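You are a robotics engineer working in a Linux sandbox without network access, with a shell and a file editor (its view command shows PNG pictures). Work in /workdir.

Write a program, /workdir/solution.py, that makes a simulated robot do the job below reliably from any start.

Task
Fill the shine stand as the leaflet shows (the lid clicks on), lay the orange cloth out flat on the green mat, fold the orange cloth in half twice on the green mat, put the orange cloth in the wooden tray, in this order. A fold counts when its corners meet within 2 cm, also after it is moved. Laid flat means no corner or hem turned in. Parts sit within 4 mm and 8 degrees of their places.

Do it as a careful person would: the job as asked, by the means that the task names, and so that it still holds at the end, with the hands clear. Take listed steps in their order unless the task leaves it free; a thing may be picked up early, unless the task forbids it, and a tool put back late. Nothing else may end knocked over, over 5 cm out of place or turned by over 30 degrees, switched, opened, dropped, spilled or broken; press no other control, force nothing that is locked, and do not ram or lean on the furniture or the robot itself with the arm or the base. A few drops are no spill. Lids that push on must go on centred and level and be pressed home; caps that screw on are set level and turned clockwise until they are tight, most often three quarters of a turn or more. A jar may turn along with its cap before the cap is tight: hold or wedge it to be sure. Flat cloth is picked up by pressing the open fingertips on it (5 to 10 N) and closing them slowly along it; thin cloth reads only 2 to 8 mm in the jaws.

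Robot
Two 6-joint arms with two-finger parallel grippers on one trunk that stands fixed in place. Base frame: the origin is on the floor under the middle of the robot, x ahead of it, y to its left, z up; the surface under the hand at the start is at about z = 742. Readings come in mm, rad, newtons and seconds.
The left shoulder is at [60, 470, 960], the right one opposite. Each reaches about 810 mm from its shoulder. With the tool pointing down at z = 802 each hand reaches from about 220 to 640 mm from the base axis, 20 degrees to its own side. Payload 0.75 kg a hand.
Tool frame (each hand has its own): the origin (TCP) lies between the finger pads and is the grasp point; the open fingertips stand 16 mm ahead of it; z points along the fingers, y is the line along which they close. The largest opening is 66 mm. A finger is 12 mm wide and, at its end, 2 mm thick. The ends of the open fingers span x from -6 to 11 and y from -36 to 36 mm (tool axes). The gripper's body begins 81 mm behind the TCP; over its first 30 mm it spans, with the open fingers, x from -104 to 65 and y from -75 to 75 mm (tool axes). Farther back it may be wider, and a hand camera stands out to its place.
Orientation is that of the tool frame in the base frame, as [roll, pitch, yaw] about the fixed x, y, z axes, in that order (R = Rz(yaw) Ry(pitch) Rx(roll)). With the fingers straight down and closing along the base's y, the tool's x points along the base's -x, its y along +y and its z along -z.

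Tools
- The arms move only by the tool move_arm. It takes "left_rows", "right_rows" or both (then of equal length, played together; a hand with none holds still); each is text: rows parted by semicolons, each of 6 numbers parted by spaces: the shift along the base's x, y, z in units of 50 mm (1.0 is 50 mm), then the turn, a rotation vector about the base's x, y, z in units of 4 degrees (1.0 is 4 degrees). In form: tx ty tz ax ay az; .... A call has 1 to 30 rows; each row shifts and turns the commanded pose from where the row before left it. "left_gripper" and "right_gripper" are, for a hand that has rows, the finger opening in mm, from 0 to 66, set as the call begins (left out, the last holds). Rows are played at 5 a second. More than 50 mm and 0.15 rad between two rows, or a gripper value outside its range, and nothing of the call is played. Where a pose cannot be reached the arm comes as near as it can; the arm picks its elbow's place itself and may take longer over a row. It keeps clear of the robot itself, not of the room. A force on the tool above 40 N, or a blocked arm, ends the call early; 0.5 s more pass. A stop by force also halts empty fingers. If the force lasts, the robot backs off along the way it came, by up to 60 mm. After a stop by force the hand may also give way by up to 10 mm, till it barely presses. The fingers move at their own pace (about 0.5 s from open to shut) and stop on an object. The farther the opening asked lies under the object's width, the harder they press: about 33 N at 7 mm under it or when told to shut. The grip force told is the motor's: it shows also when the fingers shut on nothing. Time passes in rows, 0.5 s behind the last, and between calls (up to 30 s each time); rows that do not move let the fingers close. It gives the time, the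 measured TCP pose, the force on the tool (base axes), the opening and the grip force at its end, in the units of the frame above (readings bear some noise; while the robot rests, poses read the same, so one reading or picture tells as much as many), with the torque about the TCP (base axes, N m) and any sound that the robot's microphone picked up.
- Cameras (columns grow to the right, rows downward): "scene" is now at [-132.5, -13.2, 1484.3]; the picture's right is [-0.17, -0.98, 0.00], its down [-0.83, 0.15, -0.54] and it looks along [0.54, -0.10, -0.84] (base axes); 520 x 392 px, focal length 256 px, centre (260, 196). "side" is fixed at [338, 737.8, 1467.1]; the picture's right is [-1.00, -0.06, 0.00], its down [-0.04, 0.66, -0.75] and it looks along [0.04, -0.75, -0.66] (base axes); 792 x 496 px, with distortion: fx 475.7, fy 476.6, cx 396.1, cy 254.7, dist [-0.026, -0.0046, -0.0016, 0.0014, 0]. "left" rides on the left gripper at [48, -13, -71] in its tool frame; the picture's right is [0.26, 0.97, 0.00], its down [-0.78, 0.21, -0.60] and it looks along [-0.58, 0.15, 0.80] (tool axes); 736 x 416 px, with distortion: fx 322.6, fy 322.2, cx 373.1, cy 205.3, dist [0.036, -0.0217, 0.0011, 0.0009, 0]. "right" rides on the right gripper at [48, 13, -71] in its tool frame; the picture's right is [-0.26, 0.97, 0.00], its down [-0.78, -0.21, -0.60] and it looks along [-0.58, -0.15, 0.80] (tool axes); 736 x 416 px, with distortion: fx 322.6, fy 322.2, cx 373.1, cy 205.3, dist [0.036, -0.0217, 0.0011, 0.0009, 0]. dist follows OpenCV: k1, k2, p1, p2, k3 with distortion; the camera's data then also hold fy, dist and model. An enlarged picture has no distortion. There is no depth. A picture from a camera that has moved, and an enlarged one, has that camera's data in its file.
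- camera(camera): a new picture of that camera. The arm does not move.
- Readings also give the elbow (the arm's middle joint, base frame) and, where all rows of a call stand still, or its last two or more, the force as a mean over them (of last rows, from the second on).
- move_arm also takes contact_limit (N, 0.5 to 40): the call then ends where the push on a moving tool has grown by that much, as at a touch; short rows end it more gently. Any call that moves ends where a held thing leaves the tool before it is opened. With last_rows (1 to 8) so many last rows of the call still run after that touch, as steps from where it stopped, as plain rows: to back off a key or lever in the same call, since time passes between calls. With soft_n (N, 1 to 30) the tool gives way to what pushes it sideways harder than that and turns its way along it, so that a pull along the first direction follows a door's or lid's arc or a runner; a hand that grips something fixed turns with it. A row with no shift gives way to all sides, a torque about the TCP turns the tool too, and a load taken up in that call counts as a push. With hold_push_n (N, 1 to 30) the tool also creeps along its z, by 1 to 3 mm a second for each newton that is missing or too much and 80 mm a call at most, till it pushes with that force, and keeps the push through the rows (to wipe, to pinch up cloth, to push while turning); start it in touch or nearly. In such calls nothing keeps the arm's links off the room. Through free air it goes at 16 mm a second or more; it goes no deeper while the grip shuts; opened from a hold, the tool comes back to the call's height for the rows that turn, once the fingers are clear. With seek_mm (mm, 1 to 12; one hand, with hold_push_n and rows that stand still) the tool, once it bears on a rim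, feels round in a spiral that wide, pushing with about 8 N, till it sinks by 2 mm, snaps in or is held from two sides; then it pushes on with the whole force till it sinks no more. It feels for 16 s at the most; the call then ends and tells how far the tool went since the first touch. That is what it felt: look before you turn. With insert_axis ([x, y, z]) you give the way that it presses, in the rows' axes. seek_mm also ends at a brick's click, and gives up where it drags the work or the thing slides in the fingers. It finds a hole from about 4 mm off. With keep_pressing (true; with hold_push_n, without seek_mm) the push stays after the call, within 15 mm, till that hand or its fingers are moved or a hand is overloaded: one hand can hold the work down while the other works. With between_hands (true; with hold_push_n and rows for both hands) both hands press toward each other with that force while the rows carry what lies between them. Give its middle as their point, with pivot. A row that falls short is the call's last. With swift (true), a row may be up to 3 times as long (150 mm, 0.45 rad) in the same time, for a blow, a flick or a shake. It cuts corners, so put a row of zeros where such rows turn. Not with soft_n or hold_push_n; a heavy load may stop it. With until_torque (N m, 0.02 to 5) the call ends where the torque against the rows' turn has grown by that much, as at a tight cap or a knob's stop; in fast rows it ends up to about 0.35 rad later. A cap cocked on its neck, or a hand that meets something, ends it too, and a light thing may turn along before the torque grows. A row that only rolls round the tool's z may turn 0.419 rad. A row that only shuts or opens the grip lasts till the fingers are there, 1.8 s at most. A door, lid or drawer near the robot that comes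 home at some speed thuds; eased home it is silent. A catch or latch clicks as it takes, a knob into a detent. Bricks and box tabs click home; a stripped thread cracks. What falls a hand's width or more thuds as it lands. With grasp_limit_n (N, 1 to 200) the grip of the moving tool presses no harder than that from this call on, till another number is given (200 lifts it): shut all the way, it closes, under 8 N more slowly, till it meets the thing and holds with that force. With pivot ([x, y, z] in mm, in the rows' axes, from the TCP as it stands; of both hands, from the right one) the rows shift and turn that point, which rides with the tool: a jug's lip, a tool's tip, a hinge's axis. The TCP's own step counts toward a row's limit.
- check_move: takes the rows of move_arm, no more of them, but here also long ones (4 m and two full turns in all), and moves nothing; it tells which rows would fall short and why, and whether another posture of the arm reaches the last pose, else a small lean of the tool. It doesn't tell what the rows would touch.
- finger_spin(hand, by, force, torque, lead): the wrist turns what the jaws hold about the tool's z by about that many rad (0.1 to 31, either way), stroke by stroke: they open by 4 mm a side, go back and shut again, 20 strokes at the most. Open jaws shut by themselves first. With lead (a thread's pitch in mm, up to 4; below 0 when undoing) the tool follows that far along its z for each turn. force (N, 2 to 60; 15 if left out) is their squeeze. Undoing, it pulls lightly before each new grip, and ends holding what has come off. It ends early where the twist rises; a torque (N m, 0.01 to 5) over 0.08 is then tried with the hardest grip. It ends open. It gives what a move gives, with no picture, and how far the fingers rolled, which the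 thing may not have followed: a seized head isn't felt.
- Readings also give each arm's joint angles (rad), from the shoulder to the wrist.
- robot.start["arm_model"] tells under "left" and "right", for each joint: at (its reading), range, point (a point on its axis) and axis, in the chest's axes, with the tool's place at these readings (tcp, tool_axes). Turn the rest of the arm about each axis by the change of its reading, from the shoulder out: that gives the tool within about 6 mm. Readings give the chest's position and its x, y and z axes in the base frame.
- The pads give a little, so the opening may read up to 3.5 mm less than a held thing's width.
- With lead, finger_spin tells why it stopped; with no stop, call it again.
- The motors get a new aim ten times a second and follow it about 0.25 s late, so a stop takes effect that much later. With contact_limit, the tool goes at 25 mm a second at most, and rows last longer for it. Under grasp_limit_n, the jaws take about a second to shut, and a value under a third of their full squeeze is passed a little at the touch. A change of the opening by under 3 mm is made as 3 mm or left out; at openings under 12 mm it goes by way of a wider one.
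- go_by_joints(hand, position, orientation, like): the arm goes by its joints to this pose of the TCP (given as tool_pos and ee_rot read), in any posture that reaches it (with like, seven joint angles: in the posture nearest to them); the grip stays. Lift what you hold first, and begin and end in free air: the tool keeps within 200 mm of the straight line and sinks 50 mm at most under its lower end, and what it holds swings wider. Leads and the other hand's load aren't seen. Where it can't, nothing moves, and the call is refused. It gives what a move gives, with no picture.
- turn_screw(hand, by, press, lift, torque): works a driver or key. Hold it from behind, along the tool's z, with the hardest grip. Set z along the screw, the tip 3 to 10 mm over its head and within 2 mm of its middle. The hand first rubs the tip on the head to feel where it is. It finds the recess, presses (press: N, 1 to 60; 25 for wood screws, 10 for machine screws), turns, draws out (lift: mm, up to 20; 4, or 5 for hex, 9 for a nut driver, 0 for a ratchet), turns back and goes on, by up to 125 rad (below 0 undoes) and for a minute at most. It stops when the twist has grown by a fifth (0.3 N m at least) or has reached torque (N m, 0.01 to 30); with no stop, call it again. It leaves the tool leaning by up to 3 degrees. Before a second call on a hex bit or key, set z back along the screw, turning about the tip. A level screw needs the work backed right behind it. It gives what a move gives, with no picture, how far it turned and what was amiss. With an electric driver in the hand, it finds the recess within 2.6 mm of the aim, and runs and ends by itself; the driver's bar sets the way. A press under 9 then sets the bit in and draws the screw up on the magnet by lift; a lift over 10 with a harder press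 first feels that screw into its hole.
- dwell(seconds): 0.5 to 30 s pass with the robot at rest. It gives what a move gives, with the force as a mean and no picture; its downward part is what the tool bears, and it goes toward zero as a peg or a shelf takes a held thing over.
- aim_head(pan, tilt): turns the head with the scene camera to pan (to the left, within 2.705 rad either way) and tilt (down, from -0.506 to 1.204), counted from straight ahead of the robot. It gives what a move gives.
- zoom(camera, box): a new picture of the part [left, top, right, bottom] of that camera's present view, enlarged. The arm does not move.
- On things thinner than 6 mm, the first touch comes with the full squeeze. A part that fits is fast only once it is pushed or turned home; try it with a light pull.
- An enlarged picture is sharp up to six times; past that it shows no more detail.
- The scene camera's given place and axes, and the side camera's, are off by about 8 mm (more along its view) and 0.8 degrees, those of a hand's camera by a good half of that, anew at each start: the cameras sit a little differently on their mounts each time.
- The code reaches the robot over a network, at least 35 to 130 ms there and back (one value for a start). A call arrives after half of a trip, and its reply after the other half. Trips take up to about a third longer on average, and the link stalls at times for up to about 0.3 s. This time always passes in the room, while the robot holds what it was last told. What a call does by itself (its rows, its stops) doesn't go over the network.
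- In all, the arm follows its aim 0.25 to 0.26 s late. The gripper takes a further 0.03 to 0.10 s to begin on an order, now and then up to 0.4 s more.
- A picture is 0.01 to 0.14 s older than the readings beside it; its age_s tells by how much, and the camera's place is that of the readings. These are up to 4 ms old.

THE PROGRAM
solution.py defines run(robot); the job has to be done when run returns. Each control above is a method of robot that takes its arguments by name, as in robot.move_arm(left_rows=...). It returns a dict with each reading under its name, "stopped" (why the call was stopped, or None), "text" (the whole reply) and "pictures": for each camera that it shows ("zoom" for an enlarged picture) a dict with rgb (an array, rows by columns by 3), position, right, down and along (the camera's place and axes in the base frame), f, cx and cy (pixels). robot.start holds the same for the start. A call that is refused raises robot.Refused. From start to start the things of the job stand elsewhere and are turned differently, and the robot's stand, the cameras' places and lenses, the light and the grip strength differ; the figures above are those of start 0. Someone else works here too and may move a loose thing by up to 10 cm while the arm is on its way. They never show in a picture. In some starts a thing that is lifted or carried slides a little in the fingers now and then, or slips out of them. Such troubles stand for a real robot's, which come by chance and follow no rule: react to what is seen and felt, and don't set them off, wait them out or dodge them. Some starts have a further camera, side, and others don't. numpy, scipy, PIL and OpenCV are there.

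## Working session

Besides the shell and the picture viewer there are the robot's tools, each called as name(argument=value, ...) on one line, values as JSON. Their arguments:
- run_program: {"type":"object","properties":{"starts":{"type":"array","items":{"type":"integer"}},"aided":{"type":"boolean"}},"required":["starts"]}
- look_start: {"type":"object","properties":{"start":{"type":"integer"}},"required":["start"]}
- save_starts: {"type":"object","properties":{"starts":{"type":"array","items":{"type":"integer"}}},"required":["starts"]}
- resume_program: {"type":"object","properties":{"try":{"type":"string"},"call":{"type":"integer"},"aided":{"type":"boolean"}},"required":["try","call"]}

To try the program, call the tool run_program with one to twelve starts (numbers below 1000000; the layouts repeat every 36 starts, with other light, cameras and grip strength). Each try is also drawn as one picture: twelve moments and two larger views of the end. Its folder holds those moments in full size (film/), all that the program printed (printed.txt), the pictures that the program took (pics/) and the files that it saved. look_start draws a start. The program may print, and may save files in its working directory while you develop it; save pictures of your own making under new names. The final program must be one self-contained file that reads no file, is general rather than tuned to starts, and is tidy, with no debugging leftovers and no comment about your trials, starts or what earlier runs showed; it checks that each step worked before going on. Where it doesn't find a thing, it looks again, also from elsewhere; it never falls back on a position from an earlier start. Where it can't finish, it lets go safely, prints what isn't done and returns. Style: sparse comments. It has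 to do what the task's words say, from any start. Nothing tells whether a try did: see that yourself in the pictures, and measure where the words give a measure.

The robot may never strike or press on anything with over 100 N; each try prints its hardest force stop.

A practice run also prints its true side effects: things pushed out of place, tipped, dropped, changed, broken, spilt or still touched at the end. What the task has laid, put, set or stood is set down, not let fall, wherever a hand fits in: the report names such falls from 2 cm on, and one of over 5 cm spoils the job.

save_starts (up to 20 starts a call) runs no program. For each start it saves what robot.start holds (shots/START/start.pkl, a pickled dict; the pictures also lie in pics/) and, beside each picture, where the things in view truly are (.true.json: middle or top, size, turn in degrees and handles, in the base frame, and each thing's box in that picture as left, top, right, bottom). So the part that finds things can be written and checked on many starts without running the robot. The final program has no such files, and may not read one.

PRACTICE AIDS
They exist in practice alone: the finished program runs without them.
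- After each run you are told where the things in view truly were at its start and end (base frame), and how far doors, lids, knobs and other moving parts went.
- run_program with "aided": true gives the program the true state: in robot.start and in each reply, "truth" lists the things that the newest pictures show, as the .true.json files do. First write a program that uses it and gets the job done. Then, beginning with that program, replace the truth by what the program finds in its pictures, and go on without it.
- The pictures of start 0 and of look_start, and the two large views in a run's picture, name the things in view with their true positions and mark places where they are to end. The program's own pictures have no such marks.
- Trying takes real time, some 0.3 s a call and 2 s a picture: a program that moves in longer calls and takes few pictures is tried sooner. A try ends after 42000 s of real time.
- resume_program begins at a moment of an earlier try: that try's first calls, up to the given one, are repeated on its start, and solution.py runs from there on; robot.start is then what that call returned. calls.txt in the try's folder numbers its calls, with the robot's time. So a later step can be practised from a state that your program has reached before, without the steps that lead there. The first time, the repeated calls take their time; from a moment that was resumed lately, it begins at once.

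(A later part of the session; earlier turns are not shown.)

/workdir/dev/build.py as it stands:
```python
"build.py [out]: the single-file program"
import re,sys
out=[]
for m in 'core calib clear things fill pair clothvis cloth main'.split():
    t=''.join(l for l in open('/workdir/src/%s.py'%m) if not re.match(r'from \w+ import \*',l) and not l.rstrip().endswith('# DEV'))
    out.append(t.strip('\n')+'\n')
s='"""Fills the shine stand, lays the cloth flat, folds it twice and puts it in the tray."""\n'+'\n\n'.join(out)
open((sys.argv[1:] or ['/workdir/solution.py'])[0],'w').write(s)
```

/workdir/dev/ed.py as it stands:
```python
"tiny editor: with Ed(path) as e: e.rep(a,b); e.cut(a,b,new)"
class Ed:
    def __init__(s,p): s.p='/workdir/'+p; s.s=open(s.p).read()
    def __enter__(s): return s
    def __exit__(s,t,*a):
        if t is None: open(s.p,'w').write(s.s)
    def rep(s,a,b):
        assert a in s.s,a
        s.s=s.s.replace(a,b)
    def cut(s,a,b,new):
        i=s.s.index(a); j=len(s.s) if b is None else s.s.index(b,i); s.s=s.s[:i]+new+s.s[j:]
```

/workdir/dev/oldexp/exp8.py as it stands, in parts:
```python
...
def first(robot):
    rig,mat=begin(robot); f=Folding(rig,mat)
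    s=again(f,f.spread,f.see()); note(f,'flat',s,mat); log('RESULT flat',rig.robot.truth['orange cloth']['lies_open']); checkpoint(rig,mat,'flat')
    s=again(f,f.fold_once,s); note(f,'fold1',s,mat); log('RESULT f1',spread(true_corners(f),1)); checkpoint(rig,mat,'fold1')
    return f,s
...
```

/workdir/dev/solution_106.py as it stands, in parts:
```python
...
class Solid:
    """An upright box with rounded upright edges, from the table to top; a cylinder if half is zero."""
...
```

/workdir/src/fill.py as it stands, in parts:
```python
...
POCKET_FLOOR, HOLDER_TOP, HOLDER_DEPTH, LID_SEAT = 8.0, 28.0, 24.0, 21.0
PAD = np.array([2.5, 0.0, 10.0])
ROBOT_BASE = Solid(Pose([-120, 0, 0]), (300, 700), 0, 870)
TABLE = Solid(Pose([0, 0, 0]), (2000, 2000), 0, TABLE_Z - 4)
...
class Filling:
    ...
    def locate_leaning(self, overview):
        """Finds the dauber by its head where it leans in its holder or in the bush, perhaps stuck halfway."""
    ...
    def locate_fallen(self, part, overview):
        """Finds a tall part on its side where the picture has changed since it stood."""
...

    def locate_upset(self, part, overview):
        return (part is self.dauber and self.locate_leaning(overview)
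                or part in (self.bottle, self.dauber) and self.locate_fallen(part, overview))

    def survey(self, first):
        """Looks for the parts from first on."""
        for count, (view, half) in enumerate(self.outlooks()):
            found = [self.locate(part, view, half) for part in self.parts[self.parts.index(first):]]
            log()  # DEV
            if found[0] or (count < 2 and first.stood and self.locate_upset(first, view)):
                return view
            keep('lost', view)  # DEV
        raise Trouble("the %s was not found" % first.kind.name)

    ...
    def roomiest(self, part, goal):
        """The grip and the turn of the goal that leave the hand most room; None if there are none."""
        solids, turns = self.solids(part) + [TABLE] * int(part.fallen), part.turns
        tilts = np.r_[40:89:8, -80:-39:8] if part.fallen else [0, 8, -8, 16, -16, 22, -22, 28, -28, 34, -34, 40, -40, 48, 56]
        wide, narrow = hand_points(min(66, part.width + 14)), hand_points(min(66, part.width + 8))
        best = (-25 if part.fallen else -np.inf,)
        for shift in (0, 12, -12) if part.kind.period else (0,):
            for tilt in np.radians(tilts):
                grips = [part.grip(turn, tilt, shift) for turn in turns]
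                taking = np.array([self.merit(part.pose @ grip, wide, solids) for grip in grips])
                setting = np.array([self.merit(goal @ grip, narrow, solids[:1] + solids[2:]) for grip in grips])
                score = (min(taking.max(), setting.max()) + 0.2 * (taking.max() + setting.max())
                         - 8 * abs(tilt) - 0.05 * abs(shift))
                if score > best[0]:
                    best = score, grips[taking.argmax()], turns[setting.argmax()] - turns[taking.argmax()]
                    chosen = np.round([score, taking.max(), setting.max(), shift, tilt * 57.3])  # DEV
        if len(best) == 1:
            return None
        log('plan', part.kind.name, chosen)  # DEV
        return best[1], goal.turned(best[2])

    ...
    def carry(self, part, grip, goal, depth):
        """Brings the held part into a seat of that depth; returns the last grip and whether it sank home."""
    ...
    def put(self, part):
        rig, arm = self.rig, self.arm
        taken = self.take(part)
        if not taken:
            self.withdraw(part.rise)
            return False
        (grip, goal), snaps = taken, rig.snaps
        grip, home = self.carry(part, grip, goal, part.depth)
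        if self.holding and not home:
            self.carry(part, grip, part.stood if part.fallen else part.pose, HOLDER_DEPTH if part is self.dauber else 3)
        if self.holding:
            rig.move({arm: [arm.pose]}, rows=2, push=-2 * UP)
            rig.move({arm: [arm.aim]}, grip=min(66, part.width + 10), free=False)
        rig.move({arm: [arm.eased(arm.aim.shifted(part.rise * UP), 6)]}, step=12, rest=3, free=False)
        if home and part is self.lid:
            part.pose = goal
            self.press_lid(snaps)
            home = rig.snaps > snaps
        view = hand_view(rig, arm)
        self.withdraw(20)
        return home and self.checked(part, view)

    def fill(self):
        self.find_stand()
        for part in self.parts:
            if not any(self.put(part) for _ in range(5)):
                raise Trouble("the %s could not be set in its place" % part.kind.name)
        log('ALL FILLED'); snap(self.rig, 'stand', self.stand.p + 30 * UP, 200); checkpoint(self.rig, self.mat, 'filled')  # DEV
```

```bash
cd /workdir && cp dev/solution_106.py solution.py && for s in 0 1 2 3 4 5 6 7 8 9 10 11; do echo "== $s"; sed -n '/TOPPLED/,$p' runs/112_start$s/log.txt | cut -c1-170 | grep -v "^  down\|^  stir\|^lean"; done
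```

```text
== 0
TOPPLED bottle [365.0, 261.0, 756.0] 89
    bottle 0.17    dauber 0.71
  fallen 786 0.92 [367.8 263.5 755.8] [-0.8 -0.6  0. ] TRUE -0.0 0.2 0.2 t89
plan bottle [ 4.  8.  8.  0. 48.]
  near 0.88 [ 0.1  0.3 -0.3] TRUE -0.2 -0.1 0.5 t89
  shut 130 l 0.6 -0.7 -1.8 F-1 4 2 o30.0
  in hand 0.79 [-0.7  0.5  1.2] [ 0.1  1.9 -0.1] TRUE -0.9 -1.3 -0.0 t2
  placed 0.82 [ 0.1 -1.4  0.3] [-0.1 -0.2  0. ] TRUE 0.6 -1.5 0.0 t0
RESULT True
RESULT end [  2. 279.  41.] 0
== 1
TOPPLED dauber [245.0, 145.0, 750.0] 85
    dauber 0.0
  leaning 24.0 0.15 [  3.8   0.9  -0.3  -0.2 -10.1  -0.4] TRUE -104.8 -186.1 -45.9 t85
  leaning 30.0 0.17 [ -1.2  -4.1   6.9 -11.6   2.2   0.3] TRUE -261.6 -20.0 -56.8 t85
  fallen 316 0.8 [243.1 145.7 749.9] [-1.   0.2  0.1] TRUE 0.1 -0.8 0.1 t85
RESULT the dauber is out of reach
RESULT end [-200.  245.    8.] 85
== 2
TOPPLED bottle [404.0, 219.0, 755.0] 91
    bottle 0.0    dauber 0.7
  fallen 888 0.77 [404.6 216.2 755.1] [ 0.1 -1.   0. ] TRUE 0.5 -0.2 -0.1 t91
plan bottle [ 2.  9.  7.  0. 56.]
  near 0.71 [ 0.1 -0.2 -0.8] TRUE 0.3 0.0 0.7 t91
  shut 113 l 1.5 -1.4 0.4 F3 -4 6 o29.8
  in hand 0.69 [-0.2  0.2  0.6] [ 0.  -1.6 -0. ] TRUE -1.1 -1.2 0.5 t2
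  placed 0.86 [ 0.3  0.6 -0.9] [ 0.1 -1.2  0. ] TRUE -0.8 0.7 0.0 t0
RESULT True
RESULT end [  0. 281.  41.] 0
== 3
TOPPLED dauber [440.0, 244.0, 761.0] 99
    dauber 0.0
  leaning 24.0 0.18 [-0.7  2.3 11.3 10.2  3.4  0.3] TRUE 31.3 -79.4 -46.4 t99
  leaning 30.0 0.2 [ -6.6   1.1 -15.5   2.2  12.7   0. ] TRUE -120.4 87.8 -23.1 t99
  fallen 608 0.91 [449.4 237.9 761. ] [-0.9  0.3 -0.1] TRUE -0.2 -0.2 -0.0 t99
plan dauber [ -6.   2.   5.   0. -72.]
  near 0.86 [0.4 0.6 0.5] TRUE -0.6 -0.8 -0.5 t99
  shut 142 l 2.5 -0.8 0.7 F-1 1 1 o22.8
  in hand 0.95 [-1.1 -0.3  1. ] [ 0.1 -2.5  0.6] TRUE 0.6 -1.1 -0.1 t2
  placed 1.0 [ 0.9  0.2 -1. ] [-0.2  0.9  0. ] TRUE 0.4 -0.7 0.0 t0
RESULT True
RESULT end [ 62. 258.  59.] 0
== 4
TOPPLED bottle [312.0, 217.0, 756.0] 90
    bottle 0.12    dauber 0.71
  fallen 810 0.84 [313.8 214.4 755.5] [ 0.  1. -0.] TRUE 0.0 0.2 0.5 t90
plan bottle [-2.  8.  5.  0. 64.]
  near 0.65 [0.6 0.9 0.3] TRUE -0.5 -0.8 0.2 t90
  shut 120 l -0.6 0.0 -1.1 F-3 2 2 o30.3
  in hand 0.76 [-0.7  0.4  1.4] [-0.  -2.6  0.1] TRUE -1.1 -1.9 0.7 t1
  placed 0.86 [ 0.5 -0.5 -0.4] [ 0.2 -1.3 -0. ] TRUE 0.4 -1.1 0.0 t0
RESULT True
RESULT end [  2. 279.  41.] 0
== 5
TOPPLED dauber [482.0, 294.0, 750.0] 85
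    dauber 0.0
  leaning 24.0 0.19 [ -0.5  -1.2  20.8 -11.9   2.6  -0.2] TRUE 25.3 4.3 -66.6 t85
  leaning 30.0 0.2 [-2.6  2.7 22.3 13.6 11.9  0.3] TRUE -134.1 194.3 -70.7 t85
  fallen 369 0.29 [446.1 312.5 772.8] [0.6 0.8 0. ] TRUE 33.7 -18.7 -22.8 t85
    dauber 0.0
  leaning 24.0 0.27 [  5.5  -2.8 -13.3  -4.3 -10.3   0.1] TRUE 31.2 12.9 -32.7 t85
  leaning 30.0 0.2 [-1.5 -2.4 28.6 -9.  13.3  0.7] TRUE -136.5 178.5 -77.5 t85
  fallen 658 0.35 [573.6 213.7 764.2] [-0.4  0.9 -0.2] TRUE -93.8 80.2 -14.2 t85
    dauber 0.0
    dauber 0.0
    dauber 0.0
    dauber 0.0
RESULT the dauber was not found
RESULT end [-63. 444.   8.] 85
== 6
TOPPLED bottle [507.0, 213.0, 774.0] 90
    bottle 0.24    dauber 0.73
  fallen 1260 0.72 [502.3 214.7 774.2] [0.1 1.  0. ] TRUE -0.3 -0.3 -0.2 t90
plan bottle [-8. -2.  7.  0. 56.]
  near 0.69 [-0.9 -0.3  0.3] TRUE 0.5 0.0 -0.4 t90
  shut 118 l -0.8 -0.1 -1.2 F-2 0 2 o30.0
  in hand 0.72 [-0.2  0.3  1.7] [-0.2 -0.7  0.8] TRUE -0.0 -0.1 -0.1 t2
  placed 0.87 [-0.  -0.1 -0.7] [ 0.2 -1.1 -0. ] TRUE -0.9 -0.2 0.0 t0
RESULT True
RESULT end [  0. 280.  41.] 0
== 7
TOPPLED dauber [323.0, 141.0, 750.0] 85
    dauber 0.0
  leaning 24.0 0.17 [-1.4 -0.3 12.7 -1.7  7.  -0.2] TRUE -34.9 -140.9 -59.3 t85
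  leaning 30.0 0.16 [-7.   1.7 -7.6  6.9 13.5 -0.5] TRUE -189.0 33.2 -41.5 t85
  fallen 486 0.91 [316.4 144.8 749.7] [-1.  -0.1  0.1] TRUE 0.3 0.2 0.3 t85
plan dauber [ -2.  10.   5.   0. -72.]
  near 0.71 [-0.3  0.3  0.3] TRUE 0.5 -0.1 0.0 t85
  shut 149 l 0.1 0.5 -0.2 F1 -1 2 o23.0
  in hand 0.88 [-0.1  0.5  1.7] [ 0.  -3.9  0. ] TRUE -0.5 1.1 1.7 t4
  placed 0.59 [-0.1 -0.6 -1.4] [ 0.6 -0.1 -0. ] TRUE -0.1 -0.2 0.0 t0
RESULT True
RESULT end [ 61. 259.  59.] 0
== 8
TOPPLED bottle [293.0, 62.0, 756.0] 90
    bottle 0.0    dauber 0.71
  fallen 797 0.71 [298.3  64.8 755.7] [ 0. -1. -0.] TRUE 0.1 -0.2 0.3 t90
plan bottle [-4.  7.  3.  0. 64.]
  near 0.7 [ 0.2 -0.1 -0.4] TRUE -0.2 -0.2 0.6 t90
  shut 115 l 0.1 1.1 -1.5 F1 -3 5 o30.1
  in hand 0.67 [-1.1  0.4  3.8] [-0.  -6.3  0.1] TRUE -0.8 -0.2 0.9 t4
  in hand 0.7 [ 0.  -0.1 -0.3] [-0.1 -0.6  0.8] TRUE 0.2 0.3 1.1 t2
  placed 0.85 [-0.1 -0.4 -1.1] [ 0.  -0.5  0. ] TRUE -1.2 -0.2 0.0 t0
RESULT True
RESULT end [  0. 280.  41.] 0
== 9
TOPPLED dauber [447.0, 248.0, 762.0] 100
    dauber 0.0
  leaning 24.0 0.15 [  1.1   1.2  20.4   2.7 -10.2   0.6] TRUE 52.1 -79.8 -54.5 t100
  leaning 30.0 0.17 [  3.9  -1.6  39.2 -18.1  -8.3   1.2] TRUE -107.8 71.9 -75.0 t100
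  fallen 762 0.9 [444.8 254.8 761.5] [-0.8  0.6 -0.2] TRUE -0.1 0.1 0.5 t100
plan dauber [-11.  -2.   5.   0. -72.]
  near 0.88 [0.6 0.2 0.5] TRUE -0.7 -0.0 -0.0 t100
  shut 141 l 3.1 -3.3 2.6 F0 0 1 o22.6
  in hand 0.93 [-0.6 -0.6  0.7] [-0.1 -1.1 -0.2] TRUE -0.8 -0.1 -0.4 t2
  placed 1.0 [ 0.4  0.6 -0.6] [-0.6  0.5 -0. ] TRUE 0.3 1.3 0.0 t0
RESULT True
RESULT end [ 62. 260.  59.] 0
== 10
TOPPLED bottle [482.0, 173.0, 774.0] 89
    bottle 0.0    dauber 0.69
  fallen 1019 0.75 [482.1 169.1 773.6] [ 0.2 -1.   0. ] TRUE -0.8 0.3 0.4 t89
plan bottle [-7.  1.  5.  0. 64.]
  near 0.72 [ 0.3 -0.5 -0.3] TRUE -1.1 0.9 0.7 t89
  shut 117 l -0.2 0.1 -1.2 F-1 1 4 o30.2
  in hand 0.69 [-0.1  0.3  0.7] [-0.  -0.9  0. ] TRUE -1.5 -0.1 -0.0 t1
  placed 0.87 [ 0.6 -1.2 -0.2] [0.4 0.2 0. ] TRUE -0.3 -1.4 0.0 t0
RESULT True
RESULT end [  1. 279.  41.] 0
== 11
TOPPLED dauber [79.0, 283.0, 10.0] 85
    dauber 0.0
  leaning 24.0 0.19 [-1.7  0.9  6.6  2.1  4.6  0. ] TRUE -328.2 -48.6 -793.4 t85
  leaning 30.0 0.21 [ -6.6   1.6 -15.8   3.1  12.6   0. ] TRUE -483.4 121.5 -773.8 t85
    dauber 0.0
  leaning 24.0 0.17 [-1.8 -0.1  5.9  1.8  4.7 -0.3] TRUE -328.2 -47.9 -792.7 t85
  leaning 30.0 0.22 [ -6.7   1.3 -16.1   2.5  12.8   0. ] TRUE -483.5 121.3 -773.5 t85
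  fallen 625 0.42 [505.1 293.2 772.5] [ 1.   0.2 -0.2] TRUE -430.9 -9.6 -762.5 t85
    dauber 0.0
    dauber 0.0
    dauber 0.0
    dauber 0.0
RESULT the dauber was not found
RESULT end [-416.  383. -732.] 85
```

```bash
cd /workdir && PYTHONPATH=dev python3 - <<'EOF'
from ed import Ed
with Ed('src/fill.py') as e:
    e.rep("(count < 2 and first.stood","(count == 0 and first.stood")
    e.rep('''        tilts = np.r_[40:89:8, -80:-39:8] if part.fallen else [0, 8, -8, 16, -16, 22, -22, 28, -28, 34, -34, 40, -40, 48, 56]
''','')
    e.rep('''np.radians(tilts):''','''np.radians(FALLEN_TILTS if part.fallen else GRIP_TILTS):''')
    e.rep('''ROBOT_BASE = Solid(''','''GRIP_TILTS = [0, 8, -8, 16, -16, 22, -22, 28, -28, 34, -34, 40, -40, 48, 56]  # degrees off the part's axis
FALLEN_TILTS = [40, -40, 48, -48, 56, -56, 64, -64, 72, -72, 80, -80, 88]
ROBOT_BASE = Solid(''')
    e.rep('''            self.carry(part, grip, part.stood if part.fallen else part.pose, HOLDER_DEPTH if part is self.dauber else 3)''',
          '''            back = part.stood if part.fallen else part.pose
            self.carry(part, grip, back, HOLDER_DEPTH if part is self.dauber else 3)''')
    e.rep('''    def locate_upset(self, part, overview):
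        return (part is self.dauber and self.locate_leaning(overview)
                or part in (self.bottle, self.dauber) and self.locate_fallen(part, overview))
''','''    def locate_upset(self, part, overview):
        if part is self.dauber and self.locate_leaning(overview):
            return True
        return part in (self.bottle, self.dauber) and self.locate_fallen(part, overview)
''')
EOF
python3 dev/build.py solution.py && python3 dev/lint.py solution.py; awk 'length>120' solution.py | head; diff dev/solution_106.py solution.py
```

```text
undefined set() lines 2189
801a802,805
> def hide(view, points):
>     cv2.fillConvexPoly(view.hidden, cv2.convexHull(np.int32(np.clip(view.project(points), -9999, 9999))), 1)
> 
> 
808c812
<         cv2.fillConvexPoly(view.hidden, cv2.convexHull(np.int32(np.clip(view.project(points), -9999, 9999))), 1)
---
>         hide(view, points)
992a997,1009
> def changed_spots(before, after, grid):
>     """The points of the largest patch of grid that looks different in two pictures from one place."""
>     colours, seen = [], True
>     for view in before, after:
>         pixels = view.project(grid)
>         colours.append(np.log(sample(blur(view.rgb, 1.2), pixels) + 30))
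>         seen = seen & view.inside(pixels) & (sample(view.hidden, pixels) == 0)
>     change = colours[1] - colours[0]
>     change -= np.median(change[seen], 0)
>     changed = np.uint8(seen & (change.std(2) + 0.05 * norm(change) > 0.037))
>     return grid[largest_blob(cv2.morphologyEx(changed, cv2.MORPH_CLOSE, disc(2))) > 0]
> 
> 
1007c1024
< POCKET_FLOOR, HOLDER_TOP, LID_SEAT = 8.0, 28.0, 21.0
---
> POCKET_FLOOR, HOLDER_TOP, HOLDER_DEPTH, LID_SEAT = 8.0, 28.0, 24.0, 21.0
1008a1026,1027
> GRIP_TILTS = [0, 8, -8, 16, -16, 22, -22, 28, -28, 34, -34, 40, -40, 48, 56]  # degrees off the part's axis
> FALLEN_TILTS = [40, -40, 48, -48, 56, -56, 64, -64, 72, -72, 80, -80, 88]
1009a1029
> TABLE = Solid(Pose([0, 0, 0]), (2000, 2000), 0, TABLE_Z - 4)
1019c1039,1043
<         self.pose = self.doubted = None
---
>         self.pose = self.doubted = self.stood = self.seen_in = None
>         self.pieces = kind.pieces  # those that it is known by where it is now
>         # Astray or in the hand, the dauber's wooden shaft shows before wood and brass.
>         self.stray_pieces = [(points, ANY_EDGE if kind is DAUBER and tint is YELLOW else tint)
>                              for points, tint in kind.pieces]
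1028a1053,1056
>     @property
>     def fallen(self):
>         return self.pose.R[2, 2] < 0.7
> 
1043c1071
<         self.dauber = Part(DAUBER, 24, 82, BUSH, POCKET_FLOOR, BUSH_TOP, foot=TABLE_Z + 4)
---
>         self.dauber = Part(DAUBER, 24, 82, BUSH, POCKET_FLOOR, BUSH_TOP, TABLE_Z + HOLDER_TOP - HOLDER_DEPTH)
1078,1081d1105
<         if part is self.dauber and part.pose and support <= DAUBER.enough:
<             # It has room to lean in its holder.
<             pose, support = fit_pose([view], DAUBER.pieces, Pose(part.pose.p), [0.1, 0.1, 0, 0.04, 0.04, 0],
<                                      (12, 9, 6, 3, 1.5, 0.8))
1083c1107
<             part.pose = pose
---
>             part.pose, part.stood, part.seen_in, part.pieces = pose, pose, view, part.kind.pieces
1085a1110,1148
>     def locate_leaning(self, overview):
>         """Finds the dauber by its head where it leans in its holder or in the bush, perhaps stuck halfway."""
>         part, head = self.dauber, DAUBER.pieces[:1]
>         for foot, depth in (part.stood, HOLDER_DEPTH), (self.goal(part), part.depth):
>             views = self.close_views(foot.p + DAUBER.height * UP) + [overview]
>             starts = [(depth, np.zeros(3))] + [(depth / 2, lean) for lean in circle(np.zeros(3), 0.15, 6)[0]]
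>             pose, support = max((fit_pose(views, head, foot @ Pose(depth * UP, rot(lean)) @ Pose(-sunk * UP),
>                                           [0, 0, 5, 0.1, 0.1, 0], (14, 9, 6, 3, 1.5), sunk * UP)
>                                  for sunk, lean in starts), key=lambda fit: fit[1])
>             if support > 0.6:
>                 part.pose, part.pieces = pose, head
>                 return True
>         return False
> 
>     def locate_fallen(self, part, overview):
>         """Finds a tall part on its side where the picture has changed since it stood."""
>         middle, level = part.kind.height / 2 * UP, TABLE_Z + part.kind.radius
>         hide(part.seen_in, part.stood.apply(middle + (part.points - middle) * [1.35, 1.35, 1.12]))
>         spots = changed_spots(part.seen_in, overview, level_grid(self.middle, (330, 400), level))
>         if len(spots) < 150:
>             return False
>         centre = spots.mean(0)
>         axis = np.linalg.svd(spots - centre, full_matrices=False)[2][0]
>         along = (spots - centre) @ axis
>         pixel = overview.project(centre + axis * (along.min() + along.max()) / 2)
>         views = self.close_views(centre) + [overview]
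>         starts = [Pose(overview.on_level(pixel, level + rise), rot_z(heading(way)) @ rot_y(np.pi / 2)) @ Pose(-middle)
>                   for rise in (0, 9, 18) for way in (axis, -axis)]
>         pose, support = max((fit_pose(views, part.stray_pieces, start, [5, 5, 5, 0.15, 0.15, 0], (14, 9, 6, 3, 1.5),
>                                       middle) for start in starts), key=lambda fit: fit[1])
>         if support > 0.6:
>             part.pose, part.pieces = pose, part.stray_pieces
>         return support > 0.6
> 
>     def locate_upset(self, part, overview):
>         if part is self.dauber and self.locate_leaning(overview):
>             return True
>         return part in (self.bottle, self.dauber) and self.locate_fallen(part, overview)
> 
1088c1151
<         for view, half in self.outlooks():
---
>         for count, (view, half) in enumerate(self.outlooks()):
1090c1153
<             if found[0]:
---
>             if found[0] or (count == 0 and first.stood and self.locate_upset(first, view)):
1136c1199
<         solids, turns = self.solids(part), part.turns
---
>         solids, turns = self.solids(part) + [TABLE] * int(part.fallen), part.turns
1138c1201
<         best = (-np.inf,)
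---
>         best = (-25 if part.fallen else -np.inf,)
1140c1203
<             for tilt in np.radians([0, 8, -8, 16, -16, 22, -22, 28, -28, 34, -34, 40, -40, 48, 56]):
---
>             for tilt in np.radians(FALLEN_TILTS if part.fallen else GRIP_TILTS):
1148c1211
<         if best[0] == -np.inf:
---
>         if len(best) == 1:
1173c1236
<         way = [arm.aim.shifted(rise * UP), arm.easy_tool(top, arm.aim.yaw), arm.home]
---
>         way = [arm.eased(arm.aim.shifted(rise * UP), 6), arm.easy_tool(top, arm.aim.yaw), arm.home]
1191c1254
<         pose, support = fit_pose([view], part.kind.pieces, expected, [1, 1, 1, 0, 0, turn])
---
>         pose, support = fit_pose([view], part.pieces, expected, [1, 1, 1, 0, 0, turn])
1198c1261
<             pose, support = fit_pose([view, overview], part.kind.pieces, expected, [5, 5, 5, 0.15, 0.15, 3 * turn],
---
>             pose, support = fit_pose([view, overview], part.pieces, expected, [5, 5, 5, 0.15, 0.15, 3 * turn],
1222,1224c1285
<         # The dauber's wooden shaft hangs before wood and brass.
<         pieces = [(grip.local(points), ANY_EDGE if part is self.dauber and tint is YELLOW else tint)
<                   for points, tint in part.kind.pieces]
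---
>         pieces = [(grip.local(points), tint) for points, tint in part.stray_pieces]
1313c1374,1375
<             self.carry(part, grip, part.pose, TABLE_Z + HOLDER_TOP - part.foot if part is self.dauber else 3)
---
>             back = part.stood if part.fallen else part.pose
>             self.carry(part, grip, back, HOLDER_DEPTH if part is self.dauber else 3)
1317c1379
<         rig.move({arm: [arm.aim.shifted(part.rise * UP)]}, step=12, rest=3, free=False)
---
>         rig.move({arm: [arm.eased(arm.aim.shifted(part.rise * UP), 6)]}, step=12, rest=3, free=False)
```

```bash
cd /workdir && cp solution.py dev/solution_113.py && rm -rf dev/src_113 && cp -r src dev/src_113; cat tmp/j.py
```

```text
import numpy as np
def judge(s,mat,tin,bottle,brush,dauber,lid,c):
    m=np.array([*mat,0.]); goals=[(0.5,375,762),(0.5,280,783),(60.5,350,763),(61,259,801),(0.5,375,774)]
    e=[np.linalg.norm(np.array(p)-m-g) for p,g in zip((tin,bottle,brush,dauber,lid),goals)]
    c=np.array(c,float); d=np.linalg.norm(c[:,None]-c[None],axis=-1).max()
    print(s,'parts %.1f'%max(e),'corners %.1f'%d,'OK' if max(e)<4 and d<=20 else 'FAIL')
```

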